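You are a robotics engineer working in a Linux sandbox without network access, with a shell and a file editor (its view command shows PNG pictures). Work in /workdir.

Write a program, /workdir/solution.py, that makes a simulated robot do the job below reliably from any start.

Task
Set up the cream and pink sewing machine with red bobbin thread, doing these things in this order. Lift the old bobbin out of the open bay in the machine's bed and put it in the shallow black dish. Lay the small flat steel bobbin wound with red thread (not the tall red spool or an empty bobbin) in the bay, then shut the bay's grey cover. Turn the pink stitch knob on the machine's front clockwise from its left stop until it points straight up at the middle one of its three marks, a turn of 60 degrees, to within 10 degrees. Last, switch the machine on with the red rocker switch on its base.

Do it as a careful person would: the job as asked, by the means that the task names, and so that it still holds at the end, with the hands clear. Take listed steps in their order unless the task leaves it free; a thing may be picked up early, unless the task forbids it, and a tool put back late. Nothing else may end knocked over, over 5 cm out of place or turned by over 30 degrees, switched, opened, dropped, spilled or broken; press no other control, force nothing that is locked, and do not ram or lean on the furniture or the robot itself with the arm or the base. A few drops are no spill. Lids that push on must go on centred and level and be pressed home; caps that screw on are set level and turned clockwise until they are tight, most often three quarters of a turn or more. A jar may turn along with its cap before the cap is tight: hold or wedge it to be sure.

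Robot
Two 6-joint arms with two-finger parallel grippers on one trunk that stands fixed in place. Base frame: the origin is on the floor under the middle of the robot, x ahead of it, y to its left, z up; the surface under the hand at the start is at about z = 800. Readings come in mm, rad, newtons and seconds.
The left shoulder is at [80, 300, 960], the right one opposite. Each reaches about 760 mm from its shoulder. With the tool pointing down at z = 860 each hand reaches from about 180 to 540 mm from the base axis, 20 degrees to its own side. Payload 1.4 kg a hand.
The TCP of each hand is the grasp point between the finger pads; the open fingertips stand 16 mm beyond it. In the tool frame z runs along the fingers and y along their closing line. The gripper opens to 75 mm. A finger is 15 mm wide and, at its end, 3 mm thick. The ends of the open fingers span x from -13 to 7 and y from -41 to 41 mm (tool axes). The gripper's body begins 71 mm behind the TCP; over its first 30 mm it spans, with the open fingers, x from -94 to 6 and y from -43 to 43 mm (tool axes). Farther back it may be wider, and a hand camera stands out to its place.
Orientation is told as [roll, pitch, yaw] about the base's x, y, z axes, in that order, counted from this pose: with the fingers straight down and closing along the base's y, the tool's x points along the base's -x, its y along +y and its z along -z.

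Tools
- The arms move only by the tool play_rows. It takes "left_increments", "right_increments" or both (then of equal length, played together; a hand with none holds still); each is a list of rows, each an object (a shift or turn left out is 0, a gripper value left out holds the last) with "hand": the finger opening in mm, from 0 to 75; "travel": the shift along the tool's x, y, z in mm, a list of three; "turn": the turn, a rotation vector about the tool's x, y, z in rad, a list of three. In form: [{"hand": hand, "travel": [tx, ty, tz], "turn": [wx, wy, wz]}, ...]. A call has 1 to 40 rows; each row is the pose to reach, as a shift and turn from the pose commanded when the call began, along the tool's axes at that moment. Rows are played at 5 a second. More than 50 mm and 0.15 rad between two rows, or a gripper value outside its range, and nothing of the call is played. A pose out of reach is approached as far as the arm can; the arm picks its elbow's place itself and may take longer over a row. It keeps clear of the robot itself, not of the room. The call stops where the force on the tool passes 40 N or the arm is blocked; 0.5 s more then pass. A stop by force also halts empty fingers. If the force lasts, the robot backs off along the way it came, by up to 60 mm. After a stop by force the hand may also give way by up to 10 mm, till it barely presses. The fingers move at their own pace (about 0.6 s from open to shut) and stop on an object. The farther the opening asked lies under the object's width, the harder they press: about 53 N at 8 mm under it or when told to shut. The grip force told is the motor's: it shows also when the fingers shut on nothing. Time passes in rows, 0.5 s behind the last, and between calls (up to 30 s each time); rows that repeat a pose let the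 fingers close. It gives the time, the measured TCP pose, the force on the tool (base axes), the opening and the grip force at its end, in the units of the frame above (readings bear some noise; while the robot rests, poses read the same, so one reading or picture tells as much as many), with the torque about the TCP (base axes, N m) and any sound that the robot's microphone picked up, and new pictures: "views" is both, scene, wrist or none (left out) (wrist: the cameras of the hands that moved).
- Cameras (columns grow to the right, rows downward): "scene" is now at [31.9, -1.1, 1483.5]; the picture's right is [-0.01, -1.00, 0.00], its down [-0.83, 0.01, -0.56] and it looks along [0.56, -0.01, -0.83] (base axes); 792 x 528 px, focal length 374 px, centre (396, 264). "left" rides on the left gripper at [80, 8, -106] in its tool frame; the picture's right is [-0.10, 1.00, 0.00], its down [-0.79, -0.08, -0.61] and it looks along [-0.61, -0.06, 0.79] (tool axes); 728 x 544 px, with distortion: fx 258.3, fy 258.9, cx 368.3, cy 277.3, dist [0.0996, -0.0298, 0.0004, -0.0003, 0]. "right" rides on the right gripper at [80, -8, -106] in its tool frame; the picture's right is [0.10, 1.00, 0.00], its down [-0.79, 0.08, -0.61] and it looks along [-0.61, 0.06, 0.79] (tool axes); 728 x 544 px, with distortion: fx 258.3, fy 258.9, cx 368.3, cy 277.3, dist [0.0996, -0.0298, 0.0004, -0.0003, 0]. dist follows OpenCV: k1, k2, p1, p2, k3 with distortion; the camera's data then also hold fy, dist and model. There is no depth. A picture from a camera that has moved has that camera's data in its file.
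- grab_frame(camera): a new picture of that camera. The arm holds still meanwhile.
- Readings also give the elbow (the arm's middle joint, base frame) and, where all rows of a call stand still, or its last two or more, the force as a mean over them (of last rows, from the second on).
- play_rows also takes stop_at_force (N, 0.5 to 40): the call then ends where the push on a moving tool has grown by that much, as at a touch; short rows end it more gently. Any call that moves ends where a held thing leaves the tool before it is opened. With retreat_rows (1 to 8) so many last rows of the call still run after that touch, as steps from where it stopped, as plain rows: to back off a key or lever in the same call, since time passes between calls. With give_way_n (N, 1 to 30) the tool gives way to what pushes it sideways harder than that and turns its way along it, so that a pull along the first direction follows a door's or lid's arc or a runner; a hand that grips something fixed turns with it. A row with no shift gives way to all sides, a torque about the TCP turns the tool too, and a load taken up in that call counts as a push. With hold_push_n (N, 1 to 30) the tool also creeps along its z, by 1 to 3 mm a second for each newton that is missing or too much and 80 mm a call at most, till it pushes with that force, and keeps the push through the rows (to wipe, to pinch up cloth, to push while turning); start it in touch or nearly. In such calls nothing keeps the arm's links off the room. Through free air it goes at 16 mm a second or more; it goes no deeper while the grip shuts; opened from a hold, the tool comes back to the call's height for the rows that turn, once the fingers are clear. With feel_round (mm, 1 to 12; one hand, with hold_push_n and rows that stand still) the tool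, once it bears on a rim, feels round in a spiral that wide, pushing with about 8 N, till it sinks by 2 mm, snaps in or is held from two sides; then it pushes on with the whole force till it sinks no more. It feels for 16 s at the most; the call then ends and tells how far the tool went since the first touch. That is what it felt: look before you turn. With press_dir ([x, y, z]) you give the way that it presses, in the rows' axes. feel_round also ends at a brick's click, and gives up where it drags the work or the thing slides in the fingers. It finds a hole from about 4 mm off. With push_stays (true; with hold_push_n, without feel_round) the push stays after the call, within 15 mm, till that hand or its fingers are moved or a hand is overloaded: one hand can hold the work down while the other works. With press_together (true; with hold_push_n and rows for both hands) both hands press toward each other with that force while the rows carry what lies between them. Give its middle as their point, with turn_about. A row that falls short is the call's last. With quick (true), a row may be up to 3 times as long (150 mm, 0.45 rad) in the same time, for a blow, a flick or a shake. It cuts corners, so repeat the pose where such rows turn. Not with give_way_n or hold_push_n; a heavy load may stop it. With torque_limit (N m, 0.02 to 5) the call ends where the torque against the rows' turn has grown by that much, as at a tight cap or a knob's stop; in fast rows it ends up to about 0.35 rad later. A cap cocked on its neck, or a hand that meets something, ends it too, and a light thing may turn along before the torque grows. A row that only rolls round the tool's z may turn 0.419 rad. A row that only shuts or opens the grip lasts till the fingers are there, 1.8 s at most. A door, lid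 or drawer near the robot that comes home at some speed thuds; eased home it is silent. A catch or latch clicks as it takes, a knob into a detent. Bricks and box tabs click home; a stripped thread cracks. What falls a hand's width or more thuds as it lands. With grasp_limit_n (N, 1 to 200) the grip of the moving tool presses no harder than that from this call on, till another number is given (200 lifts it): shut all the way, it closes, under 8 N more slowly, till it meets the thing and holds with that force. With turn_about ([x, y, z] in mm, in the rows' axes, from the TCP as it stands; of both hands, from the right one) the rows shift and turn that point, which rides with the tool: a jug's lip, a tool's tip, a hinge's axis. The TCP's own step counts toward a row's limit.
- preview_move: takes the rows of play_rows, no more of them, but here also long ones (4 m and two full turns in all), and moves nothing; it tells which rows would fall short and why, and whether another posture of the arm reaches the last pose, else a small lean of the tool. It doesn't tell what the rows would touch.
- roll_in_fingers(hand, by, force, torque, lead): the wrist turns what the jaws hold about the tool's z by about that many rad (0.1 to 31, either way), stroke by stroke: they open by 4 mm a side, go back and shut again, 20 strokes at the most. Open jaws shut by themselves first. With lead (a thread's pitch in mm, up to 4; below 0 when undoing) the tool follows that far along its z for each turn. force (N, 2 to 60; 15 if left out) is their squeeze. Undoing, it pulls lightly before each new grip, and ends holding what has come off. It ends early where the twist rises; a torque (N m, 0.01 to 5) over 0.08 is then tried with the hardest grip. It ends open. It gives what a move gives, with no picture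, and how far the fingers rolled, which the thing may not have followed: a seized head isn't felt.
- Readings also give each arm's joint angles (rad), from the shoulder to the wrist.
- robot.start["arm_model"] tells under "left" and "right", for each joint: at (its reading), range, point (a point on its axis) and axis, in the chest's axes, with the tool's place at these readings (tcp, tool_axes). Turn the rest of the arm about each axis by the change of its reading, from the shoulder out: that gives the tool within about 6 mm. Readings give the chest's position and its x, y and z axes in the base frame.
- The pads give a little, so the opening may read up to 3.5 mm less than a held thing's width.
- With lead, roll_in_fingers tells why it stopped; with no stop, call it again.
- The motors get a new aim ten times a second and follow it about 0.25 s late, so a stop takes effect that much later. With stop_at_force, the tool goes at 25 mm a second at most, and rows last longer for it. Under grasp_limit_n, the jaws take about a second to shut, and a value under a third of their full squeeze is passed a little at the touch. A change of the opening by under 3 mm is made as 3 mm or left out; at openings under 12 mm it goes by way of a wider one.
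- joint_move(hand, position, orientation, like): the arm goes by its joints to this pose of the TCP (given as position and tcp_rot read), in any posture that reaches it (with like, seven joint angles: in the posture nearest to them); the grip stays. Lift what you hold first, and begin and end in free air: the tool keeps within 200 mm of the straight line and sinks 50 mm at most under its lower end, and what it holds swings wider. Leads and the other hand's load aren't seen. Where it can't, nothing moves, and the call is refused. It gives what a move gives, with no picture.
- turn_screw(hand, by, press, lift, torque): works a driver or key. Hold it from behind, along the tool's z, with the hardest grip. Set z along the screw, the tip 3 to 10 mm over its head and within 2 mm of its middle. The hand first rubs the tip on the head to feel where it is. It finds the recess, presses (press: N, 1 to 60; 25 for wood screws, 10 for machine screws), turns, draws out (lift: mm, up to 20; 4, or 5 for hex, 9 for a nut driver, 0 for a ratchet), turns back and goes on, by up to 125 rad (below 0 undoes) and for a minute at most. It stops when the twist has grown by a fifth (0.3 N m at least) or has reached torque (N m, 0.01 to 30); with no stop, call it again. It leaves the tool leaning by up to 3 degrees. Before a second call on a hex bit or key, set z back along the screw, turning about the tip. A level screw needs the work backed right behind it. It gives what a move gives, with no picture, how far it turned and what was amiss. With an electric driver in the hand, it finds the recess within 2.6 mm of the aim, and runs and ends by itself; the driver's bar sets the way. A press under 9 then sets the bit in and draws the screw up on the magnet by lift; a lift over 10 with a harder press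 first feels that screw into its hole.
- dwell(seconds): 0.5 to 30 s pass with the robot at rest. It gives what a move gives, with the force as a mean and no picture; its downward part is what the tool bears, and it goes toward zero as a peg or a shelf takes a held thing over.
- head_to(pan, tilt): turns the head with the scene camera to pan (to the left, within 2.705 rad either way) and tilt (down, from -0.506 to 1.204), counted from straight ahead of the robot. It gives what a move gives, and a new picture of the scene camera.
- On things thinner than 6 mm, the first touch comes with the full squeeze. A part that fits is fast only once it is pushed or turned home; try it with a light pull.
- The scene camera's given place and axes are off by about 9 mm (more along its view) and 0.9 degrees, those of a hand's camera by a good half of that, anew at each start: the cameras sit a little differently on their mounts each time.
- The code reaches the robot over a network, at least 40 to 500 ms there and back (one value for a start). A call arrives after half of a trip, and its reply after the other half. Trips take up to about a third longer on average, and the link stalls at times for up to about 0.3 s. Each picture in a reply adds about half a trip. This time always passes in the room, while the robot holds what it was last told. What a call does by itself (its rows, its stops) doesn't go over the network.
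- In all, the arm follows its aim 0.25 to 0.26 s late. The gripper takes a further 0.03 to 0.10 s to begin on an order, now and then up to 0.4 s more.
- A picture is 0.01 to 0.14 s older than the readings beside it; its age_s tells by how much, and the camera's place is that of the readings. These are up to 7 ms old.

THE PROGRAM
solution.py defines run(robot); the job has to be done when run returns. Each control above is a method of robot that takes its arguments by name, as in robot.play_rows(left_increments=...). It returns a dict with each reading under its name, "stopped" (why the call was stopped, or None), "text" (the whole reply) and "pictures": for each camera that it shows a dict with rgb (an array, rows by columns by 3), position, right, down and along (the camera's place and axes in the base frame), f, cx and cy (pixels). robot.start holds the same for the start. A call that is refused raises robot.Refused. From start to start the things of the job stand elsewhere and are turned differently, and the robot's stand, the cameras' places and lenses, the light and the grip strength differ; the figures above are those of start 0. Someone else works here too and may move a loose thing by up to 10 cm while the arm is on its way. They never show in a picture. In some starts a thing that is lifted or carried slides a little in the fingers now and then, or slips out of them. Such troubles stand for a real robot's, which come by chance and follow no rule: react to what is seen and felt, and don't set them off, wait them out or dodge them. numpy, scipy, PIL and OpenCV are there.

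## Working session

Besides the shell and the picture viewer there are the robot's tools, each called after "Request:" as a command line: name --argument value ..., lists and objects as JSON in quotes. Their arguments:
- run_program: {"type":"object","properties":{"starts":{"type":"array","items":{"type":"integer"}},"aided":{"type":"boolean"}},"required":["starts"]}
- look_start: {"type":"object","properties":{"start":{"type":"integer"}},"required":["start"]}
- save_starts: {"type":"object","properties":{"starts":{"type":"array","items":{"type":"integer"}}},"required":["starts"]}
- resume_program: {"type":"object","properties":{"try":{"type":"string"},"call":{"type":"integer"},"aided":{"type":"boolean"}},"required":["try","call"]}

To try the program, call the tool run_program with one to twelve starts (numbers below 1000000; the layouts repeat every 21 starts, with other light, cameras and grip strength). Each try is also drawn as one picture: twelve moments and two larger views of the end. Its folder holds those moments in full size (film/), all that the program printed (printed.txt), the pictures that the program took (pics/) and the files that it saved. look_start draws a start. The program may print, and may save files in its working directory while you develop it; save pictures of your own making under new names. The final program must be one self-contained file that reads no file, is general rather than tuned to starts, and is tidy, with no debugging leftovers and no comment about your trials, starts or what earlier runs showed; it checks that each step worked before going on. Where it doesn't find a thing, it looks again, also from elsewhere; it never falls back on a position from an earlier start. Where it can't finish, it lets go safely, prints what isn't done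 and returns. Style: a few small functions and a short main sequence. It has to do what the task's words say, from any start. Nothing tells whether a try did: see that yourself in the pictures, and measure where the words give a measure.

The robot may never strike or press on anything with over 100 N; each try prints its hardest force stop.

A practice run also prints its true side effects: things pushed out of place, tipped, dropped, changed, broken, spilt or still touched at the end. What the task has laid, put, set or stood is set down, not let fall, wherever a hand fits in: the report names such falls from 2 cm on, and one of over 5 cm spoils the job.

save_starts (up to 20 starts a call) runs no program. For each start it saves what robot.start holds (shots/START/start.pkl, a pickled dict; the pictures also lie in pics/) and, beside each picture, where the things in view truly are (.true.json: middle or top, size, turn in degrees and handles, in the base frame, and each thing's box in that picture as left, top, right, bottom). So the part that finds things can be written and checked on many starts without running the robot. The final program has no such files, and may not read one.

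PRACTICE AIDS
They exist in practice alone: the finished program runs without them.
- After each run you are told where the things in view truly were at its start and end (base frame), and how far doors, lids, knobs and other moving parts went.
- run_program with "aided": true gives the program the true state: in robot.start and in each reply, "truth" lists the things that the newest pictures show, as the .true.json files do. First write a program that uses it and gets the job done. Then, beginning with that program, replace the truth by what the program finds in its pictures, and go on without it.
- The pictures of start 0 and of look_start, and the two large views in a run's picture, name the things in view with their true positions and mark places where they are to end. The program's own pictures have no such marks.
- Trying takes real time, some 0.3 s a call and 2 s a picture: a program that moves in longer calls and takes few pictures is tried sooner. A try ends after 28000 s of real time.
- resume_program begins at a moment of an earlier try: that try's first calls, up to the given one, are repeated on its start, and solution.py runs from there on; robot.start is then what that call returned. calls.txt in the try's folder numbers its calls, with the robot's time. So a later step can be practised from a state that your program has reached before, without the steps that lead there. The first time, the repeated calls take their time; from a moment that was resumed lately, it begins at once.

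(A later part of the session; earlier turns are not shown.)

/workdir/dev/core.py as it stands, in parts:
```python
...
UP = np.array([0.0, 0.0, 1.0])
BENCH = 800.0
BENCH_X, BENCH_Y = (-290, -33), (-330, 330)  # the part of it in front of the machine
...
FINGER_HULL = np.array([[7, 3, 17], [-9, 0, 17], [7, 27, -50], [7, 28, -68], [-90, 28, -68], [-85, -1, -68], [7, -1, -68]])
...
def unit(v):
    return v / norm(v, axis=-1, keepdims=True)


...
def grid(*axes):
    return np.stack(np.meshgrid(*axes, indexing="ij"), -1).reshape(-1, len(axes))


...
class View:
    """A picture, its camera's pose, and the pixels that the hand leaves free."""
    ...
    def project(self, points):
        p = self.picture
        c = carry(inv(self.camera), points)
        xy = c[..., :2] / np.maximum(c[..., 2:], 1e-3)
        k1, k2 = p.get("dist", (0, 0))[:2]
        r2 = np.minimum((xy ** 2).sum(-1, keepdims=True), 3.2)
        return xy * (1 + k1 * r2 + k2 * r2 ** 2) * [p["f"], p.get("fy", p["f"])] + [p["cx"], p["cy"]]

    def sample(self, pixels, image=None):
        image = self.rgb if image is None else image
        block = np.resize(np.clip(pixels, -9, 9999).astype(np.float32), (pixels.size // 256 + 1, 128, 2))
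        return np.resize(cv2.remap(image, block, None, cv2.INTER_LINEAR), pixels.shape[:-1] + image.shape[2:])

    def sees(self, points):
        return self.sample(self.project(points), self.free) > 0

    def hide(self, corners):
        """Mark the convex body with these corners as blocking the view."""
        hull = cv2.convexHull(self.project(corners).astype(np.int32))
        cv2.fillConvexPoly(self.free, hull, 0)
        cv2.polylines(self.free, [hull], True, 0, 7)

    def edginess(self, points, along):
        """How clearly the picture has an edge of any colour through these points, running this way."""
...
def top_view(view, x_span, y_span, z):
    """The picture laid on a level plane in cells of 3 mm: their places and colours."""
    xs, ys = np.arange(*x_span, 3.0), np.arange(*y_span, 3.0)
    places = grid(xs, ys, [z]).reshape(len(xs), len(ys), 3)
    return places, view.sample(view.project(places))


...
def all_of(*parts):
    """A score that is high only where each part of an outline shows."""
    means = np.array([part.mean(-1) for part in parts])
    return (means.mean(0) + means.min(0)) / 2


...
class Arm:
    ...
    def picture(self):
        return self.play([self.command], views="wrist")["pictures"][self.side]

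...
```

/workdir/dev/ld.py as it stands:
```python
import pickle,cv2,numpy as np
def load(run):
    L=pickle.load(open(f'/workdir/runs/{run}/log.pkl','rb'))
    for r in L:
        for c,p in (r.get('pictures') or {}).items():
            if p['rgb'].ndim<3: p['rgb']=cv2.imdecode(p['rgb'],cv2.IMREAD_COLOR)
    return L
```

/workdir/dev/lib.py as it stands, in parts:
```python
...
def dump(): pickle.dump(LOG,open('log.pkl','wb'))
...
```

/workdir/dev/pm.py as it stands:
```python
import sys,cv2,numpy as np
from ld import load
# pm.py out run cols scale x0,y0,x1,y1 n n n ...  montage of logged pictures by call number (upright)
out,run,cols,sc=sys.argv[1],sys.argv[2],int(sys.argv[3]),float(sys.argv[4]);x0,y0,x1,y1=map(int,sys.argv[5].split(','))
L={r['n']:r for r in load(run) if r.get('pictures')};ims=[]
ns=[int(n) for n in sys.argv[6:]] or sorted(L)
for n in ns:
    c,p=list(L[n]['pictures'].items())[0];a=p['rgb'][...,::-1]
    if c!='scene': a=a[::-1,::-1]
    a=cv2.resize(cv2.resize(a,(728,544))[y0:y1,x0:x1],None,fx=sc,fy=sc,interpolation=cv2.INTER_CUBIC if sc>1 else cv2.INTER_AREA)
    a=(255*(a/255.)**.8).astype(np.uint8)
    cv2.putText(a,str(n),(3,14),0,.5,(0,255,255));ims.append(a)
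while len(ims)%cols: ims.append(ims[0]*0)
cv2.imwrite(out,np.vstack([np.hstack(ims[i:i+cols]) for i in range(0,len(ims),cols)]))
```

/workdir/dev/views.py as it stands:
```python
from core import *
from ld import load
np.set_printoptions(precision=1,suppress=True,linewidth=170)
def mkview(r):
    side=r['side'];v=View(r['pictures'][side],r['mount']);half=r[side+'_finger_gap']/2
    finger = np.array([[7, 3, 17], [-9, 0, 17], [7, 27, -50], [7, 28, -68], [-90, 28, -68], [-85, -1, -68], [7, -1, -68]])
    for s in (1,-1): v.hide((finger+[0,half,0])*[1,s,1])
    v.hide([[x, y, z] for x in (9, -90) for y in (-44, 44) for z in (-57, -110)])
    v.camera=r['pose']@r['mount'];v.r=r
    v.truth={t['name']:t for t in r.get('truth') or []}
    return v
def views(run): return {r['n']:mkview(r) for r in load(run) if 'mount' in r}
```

Request:
run_program --starts '[51,52,63,55]' --aided true

```text
start 51: the program ran to its end; ended at 183 s after 130 calls; force stops 0; side effects: none; picture: runs/016_start51/film.png
truly, at the start (base frame, mm): fitted bobbin middle [540.0, 40.0, 849.0], turned 90.0 degrees; coin dish top [340.0, -130.0, 804.0], turned 90.0 degrees; red bobbin middle [416.0, 10.0, 806.0], turned -99.0 degrees; bobbin bay top [540.0, 40.0, 843.0], turned -90.0 degrees; bobbin cover middle [569.0, 40.0, 896.0], turned to 100.0 degrees (shut 0.0, open 100.0); stitch dial middle [563.0, -110.0, 990.0], turned to 0.0 degrees (shut 0.0, open 120.0); sewing machine power switch middle [512.0, -140.0, 829.0], turned to -12.0 degrees (shut -12.0, open 12.0); denim pocket middle [361.0, 382.0, 801.0], its own corners [[435.0, 324.0, 801.0], [418.0, 451.0, 801.0], [290.0, 439.0, 801.0], [308.0, 312.0, 801.0]], 100% lying open; worn knee panel middle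 [352.0, 203.0, 801.0], its own corners [[411.0, 121.0, 801.0], [431.0, 258.0, 801.0], [296.0, 282.0, 801.0], [276.0, 146.0, 801.0]], 100% lying open; red thread spool middle [505.0, -240.0, 827.0], turned -90.0 degrees; empty bobbin middle [515.0, -360.0, 806.0], turned -90.0 degrees; coin dish middle [340.0, -130.0, 807.0], turned 90.0 degrees; pin cushion middle [341.0, -501.0, 819.0]; sewing bench upper left drawer middle [415.0, -405.0, 689.0], slid to 0.0 (shut 0.0, open 328.0); sewing bench upper far left drawer middle [415.0, 185.0, 689.0], slid to 0.0 (shut 0.0, open 328.0); presser foot lever middle [572.0, 192.0, 1000.0], turned to 0.2 degrees (shut 0.0, open 50.0)
truly, at the end (base frame, mm): fitted bobbin middle [540.0, 40.0, 849.0], turned 90.0 degrees; coin dish top [340.0, -130.0, 804.0], turned 90.0 degrees; red bobbin middle [471.0, 91.0, 810.0], turned 9.0 degrees; bobbin bay top [540.0, 40.0, 843.0], turned -90.0 degrees; bobbin cover middle [569.0, 40.0, 896.0], turned to 100.0 degrees (shut 0.0, open 100.0); stitch dial middle [563.0, -110.0, 990.0], turned to 0.0 degrees (shut 0.0, open 120.0); sewing machine power switch middle [512.0, -140.0, 829.0], turned to -12.0 degrees (shut -12.0, open 12.0); pin cushion middle [341.0, -501.0, 819.0]; worn knee panel middle [352.0, 203.0, 801.0], its own corners [[411.0, 121.0, 801.0], [431.0, 258.0, 801.0], [296.0, 282.0, 801.0], [276.0, 146.0, 801.0]], 100% lying open; sewing bench upper far left drawer middle [415.0, 185.0, 689.0], slid to 0.0 (shut 0.0, open 328.0); sewing machine needle bar middle [617.0, 140.0, 914.0], slid to -0.0 (shut 0.0, open 12.0); presser foot middle [635.0, 140.0, 899.0], slid to 0.1 (shut -1.0, open 19.0); empty bobbin middle [515.0, -400.0, 806.0], turned -90.0 degrees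; empty bobbin middle [515.0, -360.0, 806.0], turned -90.0 degrees; sewing machine sew key middle [577.0, 142.0, 990.0], slid to -0.0 (shut 0.0, open 3.0); sewing machine middle [625.0, 35.0, 952.0], turned -90.0 degrees
truly, parts that move: bobbin cover turns from 0 (shut) to 100 (open) degrees: 100 at the start, 100 to 100 on the way, 100 at the end; stitch dial turns from 0 (shut) to 120 (open) degrees: 0 at the start, 0 to 0 on the way, 0 at the end; sewing machine power switch turns from -12 (shut) to 12 (open) degrees: -12 at the start, -12 to -12 on the way, -12 at the end; sewing bench upper left drawer slides from 0 (shut) to 328 (open) mm: 0 at the start, 0 to 0 on the way, 0 at the end; sewing bench upper far left drawer slides from 0 (shut) to 328 (open) mm: 0 at the start, 0 to 0 on the way, 0 at the end; presser foot lever turns from 0 (shut) to 50 (open) degrees: 0.2 at the start, 0.2 to 0.2 on the way, 0.2 at the end; sewing machine sew key slides from 0 (shut) to 3 (open) mm: -0 at the start, -0 to -0 on the way, -0 at the end; sewing machine needle bar slides from 0 (shut) to 12 (open) mm: -0 at the start, -0 to -0 on the way, -0 at the end
red bobbin tossed [-86.  33. 810.] 90
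  pinched 20.7
  laid [-210.   46.  806.] 180
red bobbin tossed [-79.  17. 806.] 180
red bobbin tossed [-95.  50. 810.] 90
TROUBLE the fingers missed the bobbin

start 52: the program ran to its end; ended at 248 s after 189 calls; force stops 0; side effects: none; picture: runs/016_start52/film.png
truly, at the start (base frame, mm): fitted bobbin middle [540.0, 40.0, 849.0], turned 90.0 degrees; coin dish top [340.0, -130.0, 804.0], turned 90.0 degrees; red bobbin middle [445.0, 80.0, 806.0], turned -41.0 degrees; bobbin bay top [540.0, 40.0, 843.0], turned -90.0 degrees; bobbin cover middle [569.0, 40.0, 896.0], turned to 100.0 degrees (shut 0.0, open 100.0); stitch dial middle [563.0, -110.0, 990.0], turned to 0.0 degrees (shut 0.0, open 120.0); sewing machine power switch middle [512.0, -140.0, 829.0], turned to -12.0 degrees (shut -12.0, open 12.0); denim pocket middle [361.0, 382.0, 801.0], its own corners [[435.0, 324.0, 801.0], [418.0, 451.0, 801.0], [290.0, 439.0, 801.0], [308.0, 312.0, 801.0]], 100% lying open; worn knee panel middle [352.0, 203.0, 801.0], its own corners [[411.0, 121.0, 801.0], [431.0, 258.0, 801.0], [296.0, 282.0, 801.0], [276.0, 146.0, 801.0]], 100% lying open; red thread spool middle [505.0, -240.0, 827.0], turned -90.0 degrees; empty bobbin middle [515.0, -360.0, 806.0], turned -90.0 degrees; coin dish middle [340.0, -130.0, 807.0], turned 90.0 degrees; pin cushion middle [341.0, -501.0, 819.0]; sewing bench upper left drawer middle [415.0, -405.0, 689.0], slid to 0.0 (shut 0.0, open 328.0); sewing bench upper far left drawer middle [415.0, 185.0, 689.0], slid to 0.0 (shut 0.0, open 328.0); presser foot lever middle [572.0, 192.0, 1000.0], turned to 0.2 degrees (shut 0.0, open 50.0)
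truly, at the end (base frame, mm): fitted bobbin middle [426.0, 61.0, 806.0], turned 90.0 degrees; coin dish top [340.0, -130.0, 804.0], turned 90.0 degrees; red bobbin middle [346.0, -131.0, 810.0], turned -20.0 degrees; bobbin bay top [540.0, 40.0, 843.0], turned -90.0 degrees; bobbin cover middle [569.0, 40.0, 896.0], turned to 100.0 degrees (shut 0.0, open 100.0); stitch dial middle [563.0, -110.0, 990.0], turned to 0.0 degrees (shut 0.0, open 120.0); sewing machine power switch middle [512.0, -140.0, 829.0], turned to -12.0 degrees (shut -12.0, open 12.0); pin cushion middle [341.0, -501.0, 819.0]; worn knee panel middle [352.0, 203.0, 801.0], its own corners [[411.0, 121.0, 801.0], [431.0, 258.0, 801.0], [296.0, 282.0, 801.0], [276.0, 146.0, 801.0]], 100% lying open; sewing machine sew key middle [577.0, 142.0, 990.0], slid to -0.0 (shut 0.0, open 3.0); sewing machine needle bar middle [617.0, 140.0, 914.0], slid to -0.0 (shut 0.0, open 12.0); coin dish middle [340.0, -130.0, 807.0], turned 90.0 degrees; sewing machine middle [625.0, 35.0, 952.0], turned -90.0 degrees; empty bobbin middle [515.0, -400.0, 806.0], turned -90.0 degrees; presser foot lever middle [572.0, 192.0, 1000.0], turned to 0.2 degrees (shut 0.0, open 50.0); presser foot middle [635.0, 140.0, 899.0], slid to 0.1 (shut -1.0, open 19.0)
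truly, parts that move: bobbin cover turns from 0 (shut) to 100 (open) degrees: 100 at the start, 100 to 100 on the way, 100 at the end; stitch dial turns from 0 (shut) to 120 (open) degrees: 0 at the start, 0 to 0 on the way, 0 at the end; sewing machine power switch turns from -12 (shut) to 12 (open) degrees: -12 at the start, -12 to -12 on the way, -12 at the end; sewing bench upper left drawer slides from 0 (shut) to 328 (open) mm: 0 at the start, 0 to 0 on the way, 0 at the end; sewing bench upper far left drawer slides from 0 (shut) to 328 (open) mm: 0 at the start, 0 to 0 on the way, 0 at the end; presser foot lever turns from 0 (shut) to 50 (open) degrees: 0.2 at the start, 0.2 to 0.2 on the way, 0.2 at the end; sewing machine sew key slides from 0 (shut) to 3 (open) mm: -0 at the start, -0 to -0 on the way, -0 at the end; sewing machine needle bar slides from 0 (shut) to 12 (open) mm: -0 at the start, -0 to -0 on the way, -0 at the end
red bobbin tossed [-109.   -5.  806.] 0
red bobbin tossed [-53. -35. 806.] 0
red bobbin tossed [-116.   48.  806.] 0
red bobbin tossed [-73. -21. 806.] 0
fitted bobbin tossed [-114.   21.  806.] 0
TROUBLE a bobbin or the dish was lost from sight

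start 63: the program ran to its end; ended at 380 s after 275 calls; force stops 0; side effects: fitted bobbin is still touched; fitted bobbin was dropped, not set down; picture: runs/016_start63/film.png
truly, at the start (base frame, mm): fitted bobbin middle [640.0, 40.0, 849.0], turned 90.0 degrees; coin dish top [440.0, -130.0, 804.0], turned 90.0 degrees; red bobbin middle [567.0, 83.0, 806.0], turned 25.0 degrees; bobbin bay top [640.0, 40.0, 843.0], turned -90.0 degrees; bobbin cover middle [669.0, 40.0, 896.0], turned to 100.0 degrees (shut 0.0, open 100.0); stitch dial middle [663.0, -110.0, 990.0], turned to 0.0 degrees (shut 0.0, open 120.0); sewing machine power switch middle [612.0, -140.0, 829.0], turned to -12.0 degrees (shut -12.0, open 12.0); denim pocket middle [461.0, 382.0, 801.0], its own corners [[535.0, 324.0, 801.0], [518.0, 451.0, 801.0], [390.0, 439.0, 801.0], [408.0, 312.0, 801.0]], 100% lying open; worn knee panel middle [452.0, 203.0, 801.0], its own corners [[511.0, 121.0, 801.0], [531.0, 258.0, 801.0], [396.0, 282.0, 801.0], [376.0, 146.0, 801.0]], 100% lying open; coin dish middle [440.0, -130.0, 807.0], turned 90.0 degrees; pin cushion middle [441.0, -501.0, 819.0]; red thread spool middle [605.0, -240.0, 827.0], turned -90.0 degrees; empty bobbin middle [615.0, -360.0, 806.0], turned -90.0 degrees; sewing bench upper left drawer middle [515.0, -405.0, 689.0], slid to 0.0 (shut 0.0, open 328.0); sewing bench upper far left drawer middle [515.0, 185.0, 689.0], slid to 0.0 (shut 0.0, open 328.0); presser foot lever middle [672.0, 192.0, 1000.0], turned to 0.2 degrees (shut 0.0, open 50.0)
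truly, at the end (base frame, mm): fitted bobbin middle [566.0, 51.0, 854.0], turned 50.0 degrees; coin dish top [440.0, -130.0, 804.0], turned 90.0 degrees; red bobbin middle [441.0, -132.0, 810.0], turned 91.0 degrees; bobbin bay top [640.0, 40.0, 843.0], turned -90.0 degrees; bobbin cover middle [669.0, 40.0, 896.0], turned to 100.0 degrees (shut 0.0, open 100.0); stitch dial middle [663.0, -110.0, 990.0], turned to 0.0 degrees (shut 0.0, open 120.0); sewing machine power switch middle [612.0, -140.0, 829.0], turned to -12.0 degrees (shut -12.0, open 12.0); sewing machine middle [725.0, 35.0, 952.0], turned -90.0 degrees; sewing machine needle bar middle [717.0, 140.0, 914.0], slid to -0.0 (shut 0.0, open 12.0); pin cushion middle [441.0, -501.0, 819.0]; sewing machine sew key middle [677.0, 142.0, 990.0], slid to -0.0 (shut 0.0, open 3.0); presser foot middle [735.0, 140.0, 899.0], slid to 0.1 (shut -1.0, open 19.0); worn knee panel middle [452.0, 203.0, 801.0], its own corners [[511.0, 121.0, 801.0], [531.0, 258.0, 801.0], [396.0, 282.0, 801.0], [376.0, 146.0, 801.0]], 100% lying open; presser foot lever middle [672.0, 192.0, 1000.0], turned to 0.2 degrees (shut 0.0, open 50.0); sewing bench upper far left drawer middle [515.0, 185.0, 689.0], slid to 0.0 (shut 0.0, open 328.0); coin dish middle [440.0, -130.0, 807.0], turned 90.0 degrees
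truly, parts that move: bobbin cover turns from 0 (shut) to 100 (open) degrees: 100 at the start, 100 to 100 on the way, 100 at the end; stitch dial turns from 0 (shut) to 120 (open) degrees: 0 at the start, 0 to 0 on the way, 0 at the end; sewing machine power switch turns from -12 (shut) to 12 (open) degrees: -12 at the start, -12 to -12 on the way, -12 at the end; sewing bench upper left drawer slides from 0 (shut) to 328 (open) mm: 0 at the start, 0 to 0 on the way, 0 at the end; sewing bench upper far left drawer slides from 0 (shut) to 328 (open) mm: 0 at the start, 0 to 0 on the way, 0 at the end; presser foot lever turns from 0 (shut) to 50 (open) degrees: 0.2 at the start, 0.2 to 0.2 on the way, 0.2 at the end; sewing machine sew key slides from 0 (shut) to 3 (open) mm: -0 at the start, -0 to -0 on the way, -0 at the end; sewing machine needle bar slides from 0 (shut) to 12 (open) mm: -0 at the start, -0 to -0 on the way, -0 at the end
red bobbin tossed [-60.  -5. 806.] 0
red bobbin tossed [-67. -46. 810.] 90
  pinched 20.7
  laid [-211.   40.  806.] 0
red bobbin tossed [-71.   2. 806.] 0
red bobbin tossed [-91.  42. 806.] 0
fitted bobbin tossed [-85.  31. 806.] 0
fitted bobbin tossed [-175.   51.  806.] 0
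fitted bobbin tossed [-67.   6. 806.] 0

start 55: the program ran to its end; ended at 298 s after 196 calls; force stops 0; side effects: none; picture: runs/016_start55/film.png
truly, at the start (base frame, mm): fitted bobbin middle [590.0, 40.0, 849.0], turned 90.0 degrees; coin dish top [390.0, -130.0, 804.0], turned 90.0 degrees; red bobbin middle [509.0, -37.0, 806.0], turned 25.0 degrees; bobbin bay top [590.0, 40.0, 843.0], turned -90.0 degrees; bobbin cover middle [619.0, 40.0, 896.0], turned to 100.0 degrees (shut 0.0, open 100.0); stitch dial middle [613.0, -110.0, 990.0], turned to 0.0 degrees (shut 0.0, open 120.0); sewing machine power switch middle [562.0, -140.0, 829.0], turned to -12.0 degrees (shut -12.0, open 12.0); denim pocket middle [411.0, 382.0, 801.0], its own corners [[485.0, 324.0, 801.0], [468.0, 451.0, 801.0], [340.0, 439.0, 801.0], [358.0, 312.0, 801.0]], 100% lying open; worn knee panel middle [402.0, 203.0, 801.0], its own corners [[461.0, 121.0, 801.0], [481.0, 258.0, 801.0], [346.0, 282.0, 801.0], [326.0, 146.0, 801.0]], 100% lying open; red thread spool middle [555.0, -240.0, 827.0], turned -90.0 degrees; coin dish middle [390.0, -130.0, 807.0], turned 90.0 degrees; empty bobbin middle [565.0, -360.0, 806.0], turned -90.0 degrees; pin cushion middle [391.0, -501.0, 819.0]; sewing bench upper left drawer middle [465.0, -405.0, 689.0], slid to 0.0 (shut 0.0, open 328.0); sewing bench upper far left drawer middle [465.0, 185.0, 689.0], slid to 0.0 (shut 0.0, open 328.0); presser foot lever middle [622.0, 192.0, 1000.0], turned to 0.2 degrees (shut 0.0, open 50.0)
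truly, at the end (base frame, mm): 
truly, parts that move: bobbin cover turns from 0 (shut) to 100 (open) degrees: 100 at the start, 100 to 100 on the way, 100 at the end; stitch dial turns from 0 (shut) to 120 (open) degrees: 0 at the start, 0 to 0 on the way, 0 at the end; sewing machine power switch turns from -12 (shut) to 12 (open) degrees: -12 at the start, -12 to -12 on the way, -12 at the end; sewing bench upper left drawer slides from 0 (shut) to 328 (open) mm: 0 at the start, 0 to 0 on the way, 0 at the end; sewing bench upper far left drawer slides from 0 (shut) to 328 (open) mm: 0 at the start, 0 to 0 on the way, 0 at the end; presser foot lever turns from 0 (shut) to 50 (open) degrees: 0.2 at the start, 0.2 to 0.2 on the way, 0.2 at the end; sewing machine sew key slides from 0 (shut) to 3 (open) mm: -0 at the start, -0 to -0 on the way, -0 at the end; sewing machine needle bar slides from 0 (shut) to 12 (open) mm: -0 at the start, -0 to -0 on the way, -0 at the end
red bobbin tossed [-69. -33. 806.] 180
red bobbin tossed [-139.  -76.  806.] 0
red bobbin tossed [-116.  -61.  806.] 0
red bobbin tossed [-72. -14. 806.] 0
fitted bobbin tossed [-124.   53.  810.] 90
  pinched 10.9
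  laid [-216.   57.  811.] 123
```

```bash
cd /workdir; tail -22 runs/016_start55/trace.txt | sed 's/cover.*//' | cut -c1-140; echo; tail -14 runs/016_start51/trace.txt | sed 's/cover.*//' | cut -c1-140; echo; grep -E 'find_on|LOOK' runs/016_start52/trace.txt | tail -24 | sed 's/moved.*//' | paste - - | cut -c1-120; grep find_on runs/016_start63/trace.txt | tail -9
```

```text
175 l LOOK 0.90 tip [-121.9 53.7 842.2] moved [0.2 0.1 -0.5] fit[466, 93, 810]t90 red[394, -133, 810]t0 
176 l 264.7 tip [-124. 53.2 834.3] lag [-2 -1 -8] F [0 0 2] g 44.5
177 l 266.0 tip [-126.3 52.7 827. ] lag [0 0 -5] F [-1 2 1] g 44.5
178 l 267.3 tip [-122. 51. 825.5] lag [-2 1 -7] F [-4 3 3] g 44.5
179 l 268.6 tip [-124.2 53.2 818.9] lag [-1 1 -7] F [0 -2 1] g 44.5
180 l 269.9 tip [-124.1 53. 814.2] lag [-1 1 -7] F [0 0 2] g 44.5
181 l 271.2 tip [-123.6 53. 807.6] lag [-2 1 -6] F [0 -1 2] g 44.5
182 l 272.5 tip [-124.2 53. 804.1] lag [-1 1 -7] F [0 -1 2] g 44.5
183 l 275.8 tip [-124.1 53.2 803.3] lag [-2 1 -6] F [0 0 1] g 10.9
184 l 277.5 tip [-133.1 54.5 847.2] lag [1 -1 6] F [1 0 -3] g 10.9
185 l 279.6 tip [-221.1 52. 850.6] lag [-4 -2 0] F [3 -2 -1] g 10.9
186 l LOOK 0.96 tip [-220. 53.3 848. ] moved [1.1 1.3 -2.7] fit[371, 90, 855]t90 red[394, -133, 810]t0 
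187 l 284.0 tip [-225. 49.5 840.2] lag [0 1 0] F [-4 -2 0] g 10.9
188 l 285.3 tip [-225.6 51. 833.3] lag [1 0 -1] F [-3 0 1] g 10.9
189 l 286.6 tip [-222.5 48.7 828.8] lag [-2 1 -4] F [-1 0 1] g 10.9
190 l 287.9 tip [-225.9 49.9 817.3] lag [-1 1 -3] F [0 0 2] g 10.9
191 l 289.2 tip [-224.6 50.8 810.8] lag [-1 0 -2] F [-1 0 2] g 10.9
192 l 290.6 tip [-224.4 50.5 804.4] lag [-2 -1 -3] F [-2 -1 1] g 10.9
193 l 291.8 tip [-224.6 50.3 804.4] lag [-2 0 -3] F [-2 1 1] g 39.8
194 l 293.7 tip [-228. 92.7 842.6] lag [3 1 5] F [-1 -1 -3] g 39.8
195 l 297.2 tip [-229.9 19.9 900.2] lag [0 0 0] F [-1 3 -2] g 39.8
196 l LOOK 0.90 tip [-230.7 18.4 902.2] moved [-0.8 -1.5 2.1]

> pose_over [-95. 50. 801.] att [-38. 0.]
118 l 167.3 tip [-92.2 50.5 866. ] lag [-3 -1 0] F [-3 3 0] g 45.1
119 l LOOK 0.89 tip [-89.5 54.6 864.2] moved [2.7 4. -1.7] fit[540, 40, 849]t0 red[445, 90, 810]t90 
120 l 169.5 tip [-90.8 51.1 839.9] lag [-4 -1 -4] F [0 1 2] g 45.1
121 l LOOK 0.78 tip [-90.8 51.1 839.1] moved [0. 0.1 -0.9] fit[540, 40, 849]t0 red[445, 90, 810]t90 
122 l 171.5 tip [-95. 48.3 833.7] lag [-4 0 -4] F [1 1 2] g 45.1
123 l 172.7 tip [-95.9 48.9 828.2] lag [-3 2 -4] F [0 1 2] g 45.1
124 l 173.8 tip [-95.5 49.5 824.5] lag [-3 2 -4] F [0 0 2] g 45.1
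125 l 175.0 tip [-96. 49.7 819.3] lag [-2 3 -5] F [1 0 2] g 45.1
126 l 176.1 tip [-95.2 50.1 813.2] lag [-2 2 -5] F [0 -1 2] g 45.1
127 l 177.3 tip [-93.8 50.2 808.7] lag [-3 2 -5] F [-1 0 2] g 45.1
128 l 178.4 tip [-95.9 51. 803.6] lag [-2 1 -5] F [0 -1 2] g 45.1
129 l 181.3 tip [-96.2 50.5 802. ] lag [-2 2 -3] F [1 -1 0] g 0.0 stopped in row 2 (left hand): the held thing left the tool; the commanded 
130 l 182.4 tip [-96.3 50.3 801.9] lag [0 0 0] F [0 1 0] g 33.0

164 l LOOK 0.91 tip [-117.7 20.9 863.9] 	> find_on_bench [-112.3 20.6 797.3] 0.70
166 l LOOK 0.90 tip [-106.7 16.8 831.7] 	> find_on_bench None 0.33
168 l LOOK 0.94 tip [-123.2 24.7 875.5] 	> find_on_bench [-112.8 20.4 797.4] 0.64
171 l LOOK 0.93 tip [-115.2 18.1 865.8] 	> find_on_bench [-112.2 20.3 797.1] 0.64
173 l LOOK 0.85 tip [-110. 18.4 828.7] 	> find_on_bench None 0.25
175 l LOOK 0.94 tip [-123.8 24.5 874.4] 	> find_on_bench [-111.5 20.1 796.5] 0.60
178 l LOOK 0.93 tip [-112.9 15.4 867.6] 	> find_on_bench [-112.6 20.5 797.4] 0.71
180 l LOOK 0.86 tip [-111.4 20.5 827.1] 	> find_on_bench None 0.26
182 l LOOK 0.94 tip [-123.3 25.6 875.1] 	> find_on_bench [-112.6 20.4 797.5] 0.65
185 l LOOK 0.93 tip [-113.1 17.4 867.2] 	> find_on_bench [-111.7 20.6 796.8] 0.66
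187 l LOOK 0.87 tip [-111.3 19.7 827.5] 	> find_on_bench None 0.24
189 l LOOK 0.94 tip [-122.6 25.3 874. ] 	> find_on_bench [-112.4 20.6 797.4] 0.64
> find_on_bench [-173.9 51. 798.2] 0.66
> find_on_bench [-172.8 51.1 796.9] 0.66
> find_on_bench None 0.36
> find_on_bench [-173.7 50.9 797.5] 0.67
> find_on_bench [-173. 50.7 796.9] 0.68
> find_on_bench [-172.3 51.1 797.4] 0.69
> find_on_bench [-65.9 6.3 799.2] 0.60
> find_on_bench [-64.9 5.6 796.6] 0.49
> find_on_bench [-64. 5.6 796.8] 0.67
```

View /workdir/runs/016_start55/film.png

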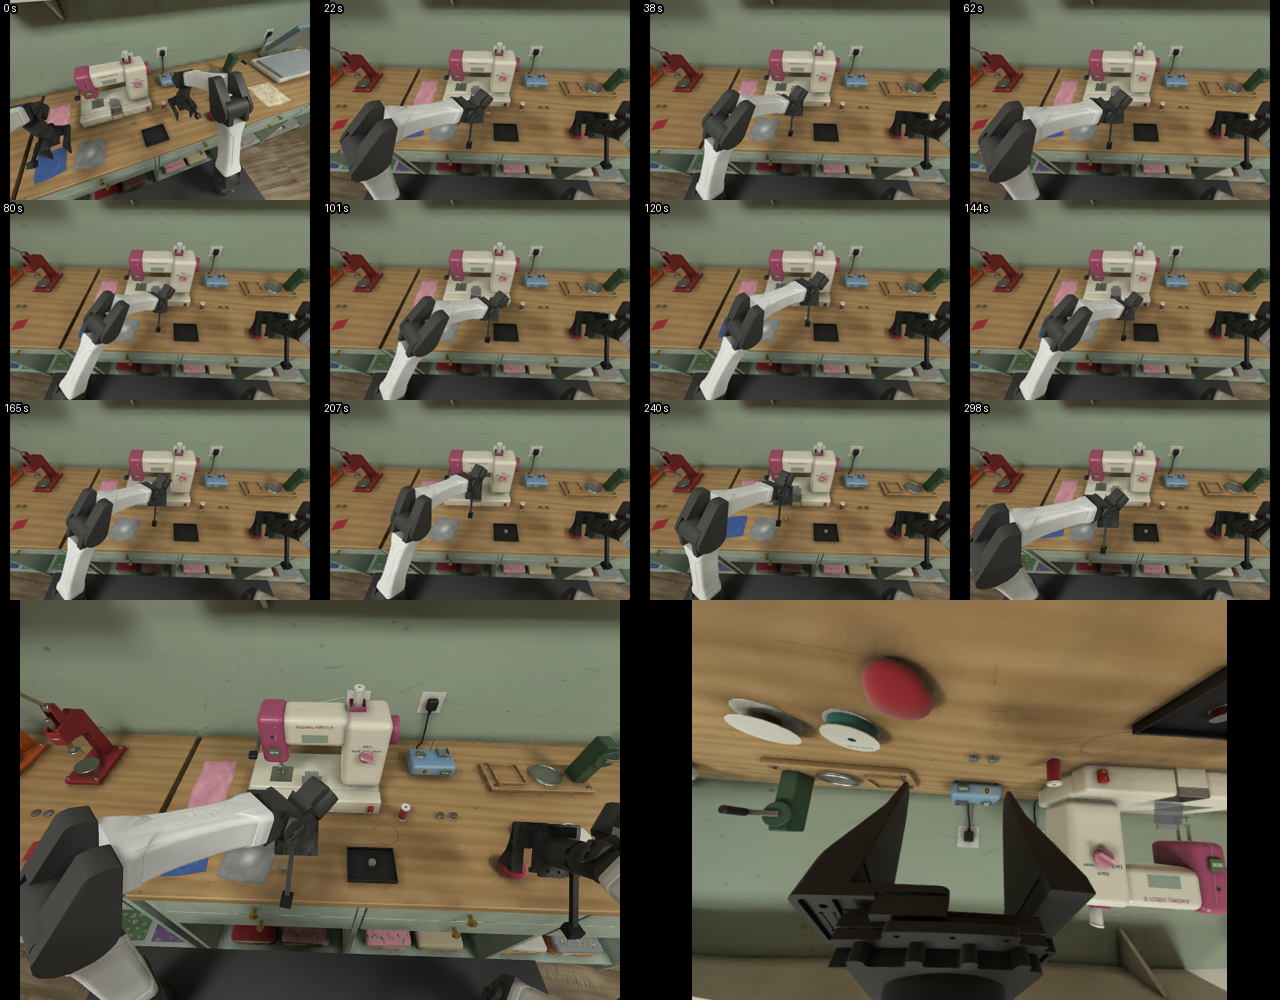

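```bash
cd /workdir/dev; python pm.py a.png 016_start55 2 0.9 100,180,628,544 175 196; python pm.py b.png 016_start52 2 0.9 100,180,628,544 164 166;  python pm.py m0.png 016_start51 2 0.9 100,180,628,544 119 121; python -c "
import cv2,numpy as np
cv2.imwrite('a.png',np.vstack([cv2.imread(f) for f in('a.png','b.png','m0.png')]))"; python - <<'E'
import pickle
L=pickle.load(open('/workdir/runs/016_start51/log.pkl','rb'))
for r in L[126:]: print(r['n'],[(t['centre'],t['yaw'],t['tilt']) for t in r.get('truth') or [] if t['name']=='red bobbin'])
print(L[129]['text'][:600])
L=pickle.load(open('/workdir/runs/016_start55/log.pkl','rb'))
for r in L[190:]: print(r['n'],[(t['centre'],t['yaw'],t['tilt']) for t in r.get('truth') or [] if t['name']=='fitted bobbin'])
E
```

```text
126 [([445.0, 90.0, 810.0], 45.0, 90)]
127 [([445.0, 90.0, 810.0], 45.0, 90)]
128 [([445.0, 90.0, 810.0], 45.0, 90)]
129 [([471.0, 91.0, 810.0], 9.0, 90)]
130 [([471.0, 91.0, 810.0], 9.0, 90)]
t: 181.3
left_position: [442.5, 85.7, 821.0]
left_tcp_rot: [-0.033, -0.668, 0.089]
left_wrist_force: [1.0, -1.4, 0.1]
left_mean force: [-0.97, 0.17, 1.1]
left_torque: [0.0, 0.01, -0.01]
left_finger_gap: 0.0
left_grip_force: 0.1
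left_joint angles: [0.6, 0.473, 0.0, 1.993, 0.106, 1.948, 0.567]
left_elbow: [175.8, 220.9, 1194.9]
right_position: [334.4, -429.0, 943.8]
right_tcp_rot: [0.0, -0.728, 0.0]
right_wrist_force: [-0.8, 0.2, -0.3]
right_mean force: [0.62, -0.12, -0.11]
right_torque: [0.0, -0.04, -0.03]
right_finger_gap: 75.0
right_grip_force: 0.1
right_joint angles: [-0.579, -0.286, 0.0, 2.
190 [([371.0, 94.0, 843.0], -154.0, 137)]
191 [([372.0, 95.0, 837.0], -154.0, 137)]
192 [([373.0, 95.0, 831.0], -154.0, 137)]
193 [([374.0, 97.0, 811.0], -172.0, 123)]
194 []
195 []
196 []
```

View /workdir/dev/a.png

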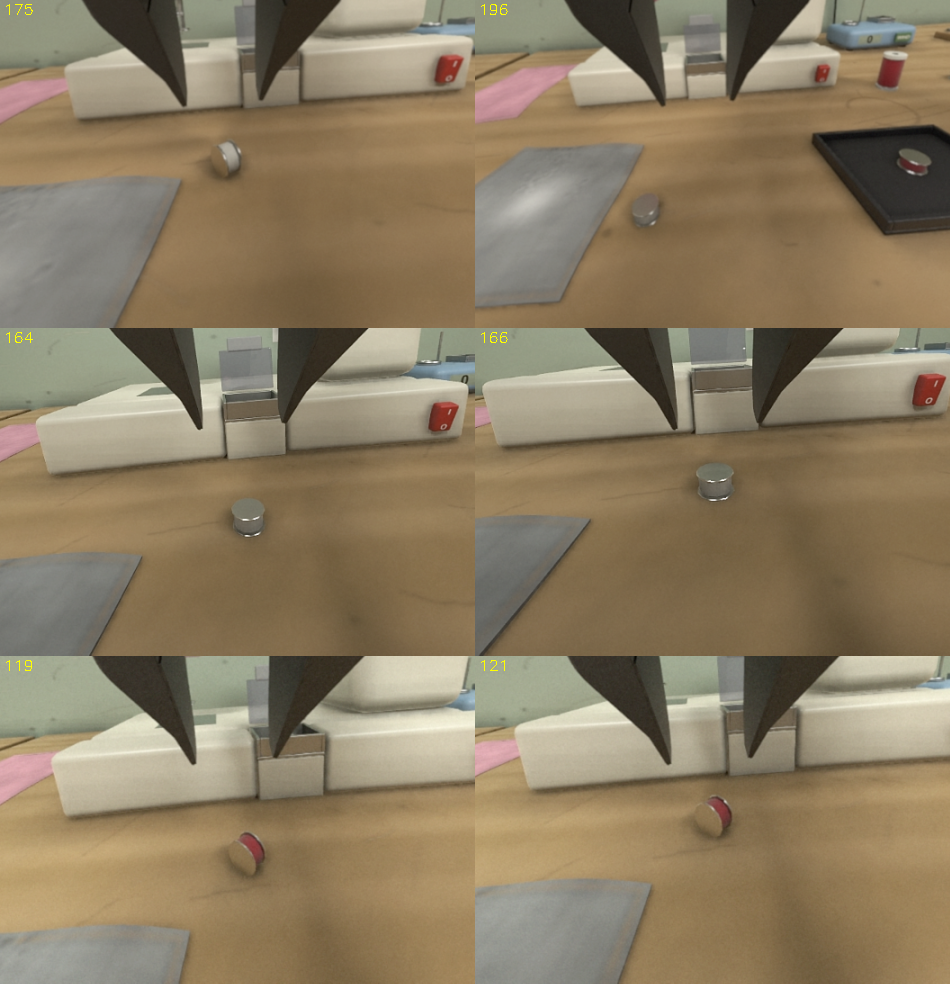

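```bash
cd /workdir/dev; cat > ds2.py <<'E'
from views import *
import glob,os,pickle
def build():
    out=[]
    for d in sorted(glob.glob('/workdir/runs/01[2356]*')):
        run=os.path.basename(d);L=load(run)
        bay=[t for r in L for t in r.get('truth') or [] if t['name']=='bobbin bay'][0];o=np.array(bay['top'])*[1,1,0]
        st={}
        for r in L:
            for t in r.get('truth') or []:
                if t['name'] in('red bobbin','fitted bobbin'): st[t['name'][0]]=(np.array(t['centre'])-o,t['tilt'],t['yaw'])
                if t['name']=='coin dish' and 'top' in t: st['d']=np.array(t['top'])-o
            if 'mount' in r and r['side']=='left' and r['pose'][0,3]<-60:
                p=dict(r['pictures']['left']);p['rgb']=cv2.imencode('.png',p['rgb'])[1]
                out.append(dict(run=run,n=r['n'],pic=p,mount=r['mount'],pose=r['pose'],gap=r['left_finger_gap'],st=dict(st)))
    pickle.dump(out,open('ds2.pkl','wb'));print(len(out))
def get(): return pickle.load(open('/workdir/dev/ds2.pkl','rb'))
def view(e):
    p=dict(e['pic']);p['rgb']=cv2.imdecode(p['rgb'],cv2.IMREAD_COLOR);v=View(p,e['mount'])
    for s in(1,-1): v.hide((FINGER_HULL+[0,e['gap']/2,0])*[1,s,1])
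    v.hide(grid([9,-90],[-44,44],[-57,-110]));v.camera=e['pose']@e['mount'];return v
if __name__=='__main__': build()
E
python ds2.py; cat > t22.py <<'E'
from ds2 import *
for e in get():
    if 'f' not in e['st'] or 15<e['gap']<22: continue
    c,tilt,yaw=e['st']['f']
    if c[2]>816 or (abs(c[:2]-e['st']['d'][:2])<[50,65]).all(): continue
    v=view(e)
    if not v.sees(c[None])[0] or e['n']%3: continue
    pl,col=top_view(v,BENCH_X,BENCH_Y,800);med=np.median(col[v.sees(pl)],0)
    u=unit(v.camera[:3,3]-c)
    p=c+(9*UP if tilt==90 else 8.5*unit(u*[1,1,0])-UP*2)
    k=v.sample(v.project(p[None]))[0];top=v.sample(v.project((c+5.5*UP)[None]))[0]
    w=lambda k:(k[0]-k[2])/k.sum()
    print(e['run'][-7:],e['n'],tilt,'med',med.astype(int),'%.2f'%w(med),'band',k.astype(int),'%.2f'%w(k),'top','%.2f'%w(top),'yaw',yaw)
E
python t22.py
```

```text
375
start43 36 90 med [159 124  74] 0.24 band [149 137 116] 0.08 top 0.09 yaw 82.0
start43 42 90 med [149 111  66] 0.25 band [116 102  79] 0.13 top 0.07 yaw 82.0
start43 57 90 med [153 114  68] 0.25 band [145 132 113] 0.08 top 0.07 yaw 82.0
start43 63 90 med [157 126  79] 0.21 band [141 130 111] 0.08 top 0.10 yaw 82.0
start43 66 90 med [165 125  74] 0.25 band [177 164 140] 0.08 top 0.08 yaw 82.0
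start43 72 90 med [157 123  74] 0.23 band [147 134 114] 0.08 top 0.09 yaw 82.0
start43 78 90 med [150 116  75] 0.22 band [148 131 105] 0.11 top 0.09 yaw 82.0
start43 87 90 med [153 120  71] 0.24 band [157 144 122] 0.08 top 0.10 yaw 82.0
start43 93 90 med [146 108  64] 0.25 band [111  98  77] 0.12 top 0.09 yaw 82.0
start43 108 90 med [135 100  59] 0.26 band [136 125 105] 0.08 top 0.07 yaw 82.0
start43 114 90 med [156 126  79] 0.21 band [141 129 109] 0.08 top 0.10 yaw 82.0
start44 36 90 med [149 125  92] 0.16 band [148 145 137] 0.03 top 0.00 yaw 40.0
start44 42 90 med [126 102  71] 0.18 band [108  94  77] 0.11 top 0.00 yaw 40.0
start44 63 90 med [146 120  86] 0.17 band [163 157 143] 0.04 top 0.01 yaw 40.0
start44 69 90 med [141 115  82] 0.18 band [124 105  79] 0.15 top -0.00 yaw 40.0
start48 39 0 med [134 103  64] 0.23 band [68 58 45] 0.13 top 0.12 yaw 99.0
start48 42 0 med [105  80  48] 0.25 band [87 77 62] 0.11 top 0.11 yaw 99.0
start48 48 0 med [103  76  45] 0.26 band [85 71 57] 0.13 top 0.12 yaw 99.0
start48 51 0 med [126  93  56] 0.25 band [89 78 63] 0.11 top 0.11 yaw 99.0
start48 60 0 med [115  87  53] 0.25 band [88 77 63] 0.11 top 0.13 yaw 99.0
start52 168 0 med [111  91  59] 0.20 band [80 75 64] 0.07 top 0.08 yaw 90.0
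start52 171 0 med [106  87  56] 0.20 band [79 74 62] 0.08 top 0.07 yaw 90.0
start52 180 0 med [118  96  64] 0.19 band [89 84 72] 0.07 top 0.05 yaw 90.0
start52 189 0 med [118  97  63] 0.20 band [83 79 67] 0.07 top 0.07 yaw 90.0
start63 240 0 med [163 135  88] 0.19 band [140 129 107] 0.09 top 0.08 yaw 76.0
```

```bash
cd /workdir/dev; cat > fb.py <<'E'
from core import *
def on_bobbins(view, middles, marks, axis=UP):
    """Points on bobbins, given by angle from the near side, radius and distance along the axis
    toward the camera; and the way round the bobbin at each."""
    angle, radius, height = marks.T[:, :, None]
    to_eye = view.camera[:3, 3] - middles[:, None]
    axis = axis * np.sign(to_eye @ axis + 1e-9)[..., None]
    side = unit(np.cross(axis, to_eye))
    outward = np.cross(side, axis) * np.cos(np.radians(angle)) + side * np.sin(np.radians(angle))
    return middles[:, None] + outward * radius + axis * height, np.cross(axis, outward)

def thread_colour(view, red):
    """A mask of the pixels that may show red thread, or else grey thread."""
    light = view.rgb.sum(2)
    reddish = view.rgb @ [1, -2, 1] > 0.13 * light + 2
    warmth = np.float32(view.rgb @ [1, 0, -1] / (light + 10))
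    bench = grid(np.arange(*BENCH_X, 5), np.arange(*BENCH_Y, 5), [BENCH])
    wood_warmth, wood_light = (np.percentile(view.sample(view.project(bench), image)[view.sees(bench)], 70) for image in (warmth, light))
    return np.float32(reddish if red else ~reddish & (warmth < 0.75 * wood_warmth) & (light > 0.3 * wood_light))

def bobbin_likeness(view, middles, axis, thread, red):
    far, near, bottom = (view.edginess(*on_bobbins(view, middles, grid(angles, [radius], [height]), axis))
                         for angles, radius, height in [(np.linspace(68, 292, 12), 10.5, 5.5),
                                                        (range(-50, 51, 20), 10, 4.5), (range(-70, 71, 20), 8.5, -4.7)])
    band = view.sample(view.project(on_bobbins(view, middles, grid([-30, 0, 30], [8.5], [-3.7, -2.2, -.7, 1.3]), axis)[0]), thread)
    band = band.reshape(len(middles), 3, -1).mean(1).max(1)
    above = view.sample(view.project(middles + 24 * UP), thread) * red
    parts = [*np.split(far, 3, 1), near, bottom] if axis[2] else [*np.split(near, 2, 1), *np.split(bottom, 2, 1)]
    return all_of(*parts) * (1 if axis[2] else W) + (0 if axis[2] else (1 - W) * far.mean(1)) - np.maximum(1 - band, above) ** 2
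W=0.7;K=4
def find_on_bench(view, red, on_rim=False):
    axes = [np.array([np.cos(a), np.sin(a), 0]) for a in np.radians(range(0, 180, 15))] if on_rim else [UP]
    height = 10.5 if on_rim else 5.7
    middles = grid(np.arange(*BENCH_X, 1.5), np.arange(*BENCH_Y, 1.5), [BENCH + height])
    middles = middles[view.sees(middles) & (unit(view.camera[:3, 3] - middles)[:, 2] > 0.3)]
    if not len(middles): return None,-1
    thread = thread_colour(view, red)
    middles = middles[view.sample(view.project(middles), cv2.dilate(thread, np.ones((15, 15)))) > 0]
    middles = middles[view.sample(view.project(middles), cv2.dilate(thread, np.ones((15, 15)))) > 0] if len(middles) else middles
    if not len(middles): return None,-1
    scores = np.array([bobbin_likeness(view, middles, axis, thread, red) for axis in axes])
    best=(-1,None)
    for k in range(K):
        i, j = np.unravel_index(scores.argmax(), scores.shape)
        scores[:, norm(middles - middles[j], axis=1) < 6] = -1
        ray = unit(middles[j] - view.camera[:3, 3]); across = unit(np.cross(ray, UP))
        near = middles[j] + grid(np.arange(-14, 15), *[np.arange(-2, 2.1, 0.4)] * 2) @ [ray, across, np.cross(across, ray)]
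        likeness = bobbin_likeness(view, near, axes[i], thread, red) - 0.002 * (near[:, 2] - middles[j, 2]) ** 2
        best = max(best, (likeness.max(), np.average(near, 0, np.exp(40 * likeness))), key=lambda b: b[0])
    return best[1], best[0]
E
cat > t23.py <<'E'
from ds2 import *
import fb,sys,time
from multiprocessing import Pool
E=get()
def job(a):
    e,red,rim=a;v=view(e);t=time.time();c,s=fb.find_on_bench(v,red,rim)
    tr=e['st'].get('r' if red else 'f')
    kind='none'
    if tr is not None and tr[0][2]<816 and not 6<e['gap']<23:
        if v.sees(tr[0]+grid([-8,8],[-8,8],[0])).all() and unit(v.camera[:3,3]-tr[0])[2]>0.33: kind='rim' if 45<tr[1]<135 else 'flat'
        if (abs(tr[0][:2]-e['st']['d'][:2])<[50,65]).all(): kind='dish'
    err=None if c is None or tr is None else c-tr[0]
    return e['run'][1:3]+e['run'][-2:],e['n'],red,rim,kind,s,err,time.time()-t
if __name__=='__main__':
    rim=int(sys.argv[1]);step=int(sys.argv[2])
    def want(e,i): 
        return i%step==0 or any(k in e['st'] and 45<e['st'][k][1]<135 for k in 'rf') and rim and e['run'][:3]=='016' or (not rim and e['run'][:3]=='016')
    J=[(e,red,rim) for i,e in enumerate(E) if want(e,i) for red in(1,0)]
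    R=Pool(2).map(job,J,4);pickle.dump(R,open('r23.pkl','wb'))
    for red in(1,0):
        S=[r for r in R if r[2]==red];tgt='rim' if rim else 'flat'
        hit=lambda r:r[6] is not None and norm(r[6])<16
        T=[r for r in S if r[4]==tgt]
        print('red' if red else 'plain','true n',len(T),'time %.1f'%max(r[7] for r in S))
        print('  hits',' '.join('%.2f'%s for s in sorted(r[5] for r in T if hit(r))[:25]))
        print('  miss',[(r[0],r[1],round(r[5],2)) for r in T if not hit(r)])
        er=np.array([r[6] for r in T if hit(r)]);print('  err',er.mean(0),er.std(0))
        print('  false',[(r[0],r[1],round(r[5],2)) for r in sorted((r for r in S if not hit(r)),key=lambda r:-r[5])[:8]])
        print('  other attitude',[(r[0],r[1],round(r[5],2)) for r in sorted((r for r in S if hit(r) and r[4] in('rim','flat') and r[4]!=tgt),key=lambda r:-r[5])[:6]])
E
time python t23.py 0 2; time python t23.py 1 5
```

```text
red true n 137 time 0.3
  hits 0.45 0.49 0.50 0.51 0.52 0.54 0.55 0.55 0.57 0.57 0.58 0.58 0.58 0.58 0.58 0.58 0.58 0.59 0.60 0.60 0.61 0.61 0.61 0.62 0.62
  miss []
  err [ 0.7 -0.  -1.9] [1.5 0.9 1. ]
  false [('1652', 117, np.float64(0.24)), ('1655', 123, np.float64(0.24)), ('1652', 115, np.float64(0.22)), ('1655', 125, np.float64(0.22)), ('1663', 160, np.float64(0.21)), ('1663', 162, np.float64(0.2)), ('1663', 66, np.float64(0.19)), ('1651', 54, np.float64(0.12))]
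  other attitude []
plain true n 35 time 0.6
  hits 0.39 0.39 0.41 0.47 0.49 0.49 0.50 0.52 0.55 0.56 0.56 0.57 0.58 0.59 0.59 0.60 0.60 0.60 0.62 0.63 0.63 0.64 0.65 0.65 0.65
  miss [('1548', 46, np.float64(0.44))]
  err [ 2.4 -0.2 -3.2] [1.1 0.5 0.7]
  false [('1332', 56, np.float64(0.77)), ('1655', 196, np.float64(0.62)), ('1546', 106, np.float64(0.61)), ('1544', 69, np.float64(0.6)), ('1544', 58, np.float64(0.57)), ('1655', 81, np.float64(0.57)), ('1655', 166, np.float64(0.57)), ('1655', 37, np.float64(0.56))]
  other attitude []
red true n 15 time 0.6
  hits 0.51 0.54 0.57 0.57 0.59 0.62 0.62 0.63 0.66 0.66 0.66 0.69 0.70 0.72
  miss [('1663', 62, np.float64(0.1))]
  err [-2.6 -0.4 -0. ] [1.9 1.7 0.9]
  false [('1652', 117, np.float64(0.46)), ('1651', 54, np.float64(0.33)), ('1655', 166, np.float64(0.29)), ('1543', 57, np.float64(0.28)), ('1332', 48, np.float64(0.26)), ('1341', 44, np.float64(0.26)), ('1547', 44, np.float64(0.25)), ('1548', 73, np.float64(0.24))]
  other attitude []
plain true n 13 time 3.2
  hits 0.38 0.45 0.46 0.50 0.52 0.53 0.60 0.61
  miss [('1543', 44, np.float64(0.52)), ('1543', 106, np.float64(0.44)), ('1544', 44, np.float64(0.47)), ('1655', 164, np.float64(0.37)), ('1655', 196, np.float64(0.41))]
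  err [-4.4  1.  -0.1] [2.3 2.6 1.3]
  false [('1655', 166, np.float64(0.63)), ('1228', 40, np.float64(0.57)), ('1663', 64, np.float64(0.54)), ('1545', 33, np.float64(0.53)), ('1663', 73, np.float64(0.53)), ('1663', 68, np.float64(0.52)), ('1655', 186, np.float64(0.52)), ('1543', 44, np.float64(0.52))]
  other attitude [('1548', 42, np.float64(0.31)), ('1652', 166, np.float64(0.28)), ('1548', 53, np.float64(0.19))]
real	1m8.680s
user	2m12.824s
sys	0m3.003s

real	1m24.847s
user	2m41.329s
sys	0m5.991s
```

```bash
cd /workdir/dev; cat > t24.py <<'E'
from ds2 import *
import fb,sys
E={(e['run'][1:3]+e['run'][-2:],e['n']):e for e in get()};ims=[]
for a in sys.argv[1:]:
    run,n,red,rim=a.split(':');v=view(E[run,int(n)]);c,s=fb.find_on_bench(v,int(red),int(rim));p=v.project(c)
    b=cv2.getRectSubPix(v.picture['rgb'],(64,64),tuple(map(float,p)))[::-1,::-1,::-1]
    b=cv2.resize(b,None,fx=2.5,fy=2.5,interpolation=cv2.INTER_CUBIC);cv2.putText(b,f'{a} {s:.2f}',(3,14),0,.4,(0,255,255));cv2.putText(b,str(c.astype(int)),(3,150),0,.4,(0,255,255));ims.append(b)
while len(ims)%8: ims.append(ims[0]*0)
cv2.imwrite('a.png',np.vstack([np.hstack(ims[i:i+8]) for i in range(0,len(ims),8)]))
E
python t24.py 1332:56:0:0 1546:106:0:0 1544:69:0:0 1544:58:0:0 1655:81:0:0 1655:166:0:0 1655:37:0:0 1548:46:0:0 1655:166:0:1 1228:40:0:1 1663:64:0:1 1545:33:0:1 1663:73:0:1 1655:186:0:1 1543:44:0:1 1544:44:0:1 1652:117:1:1 1651:54:1:1 1663:62:1:1 1543:106:0:1 1655:164:0:1 1655:196:0:1
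```

```text
(no output)
```

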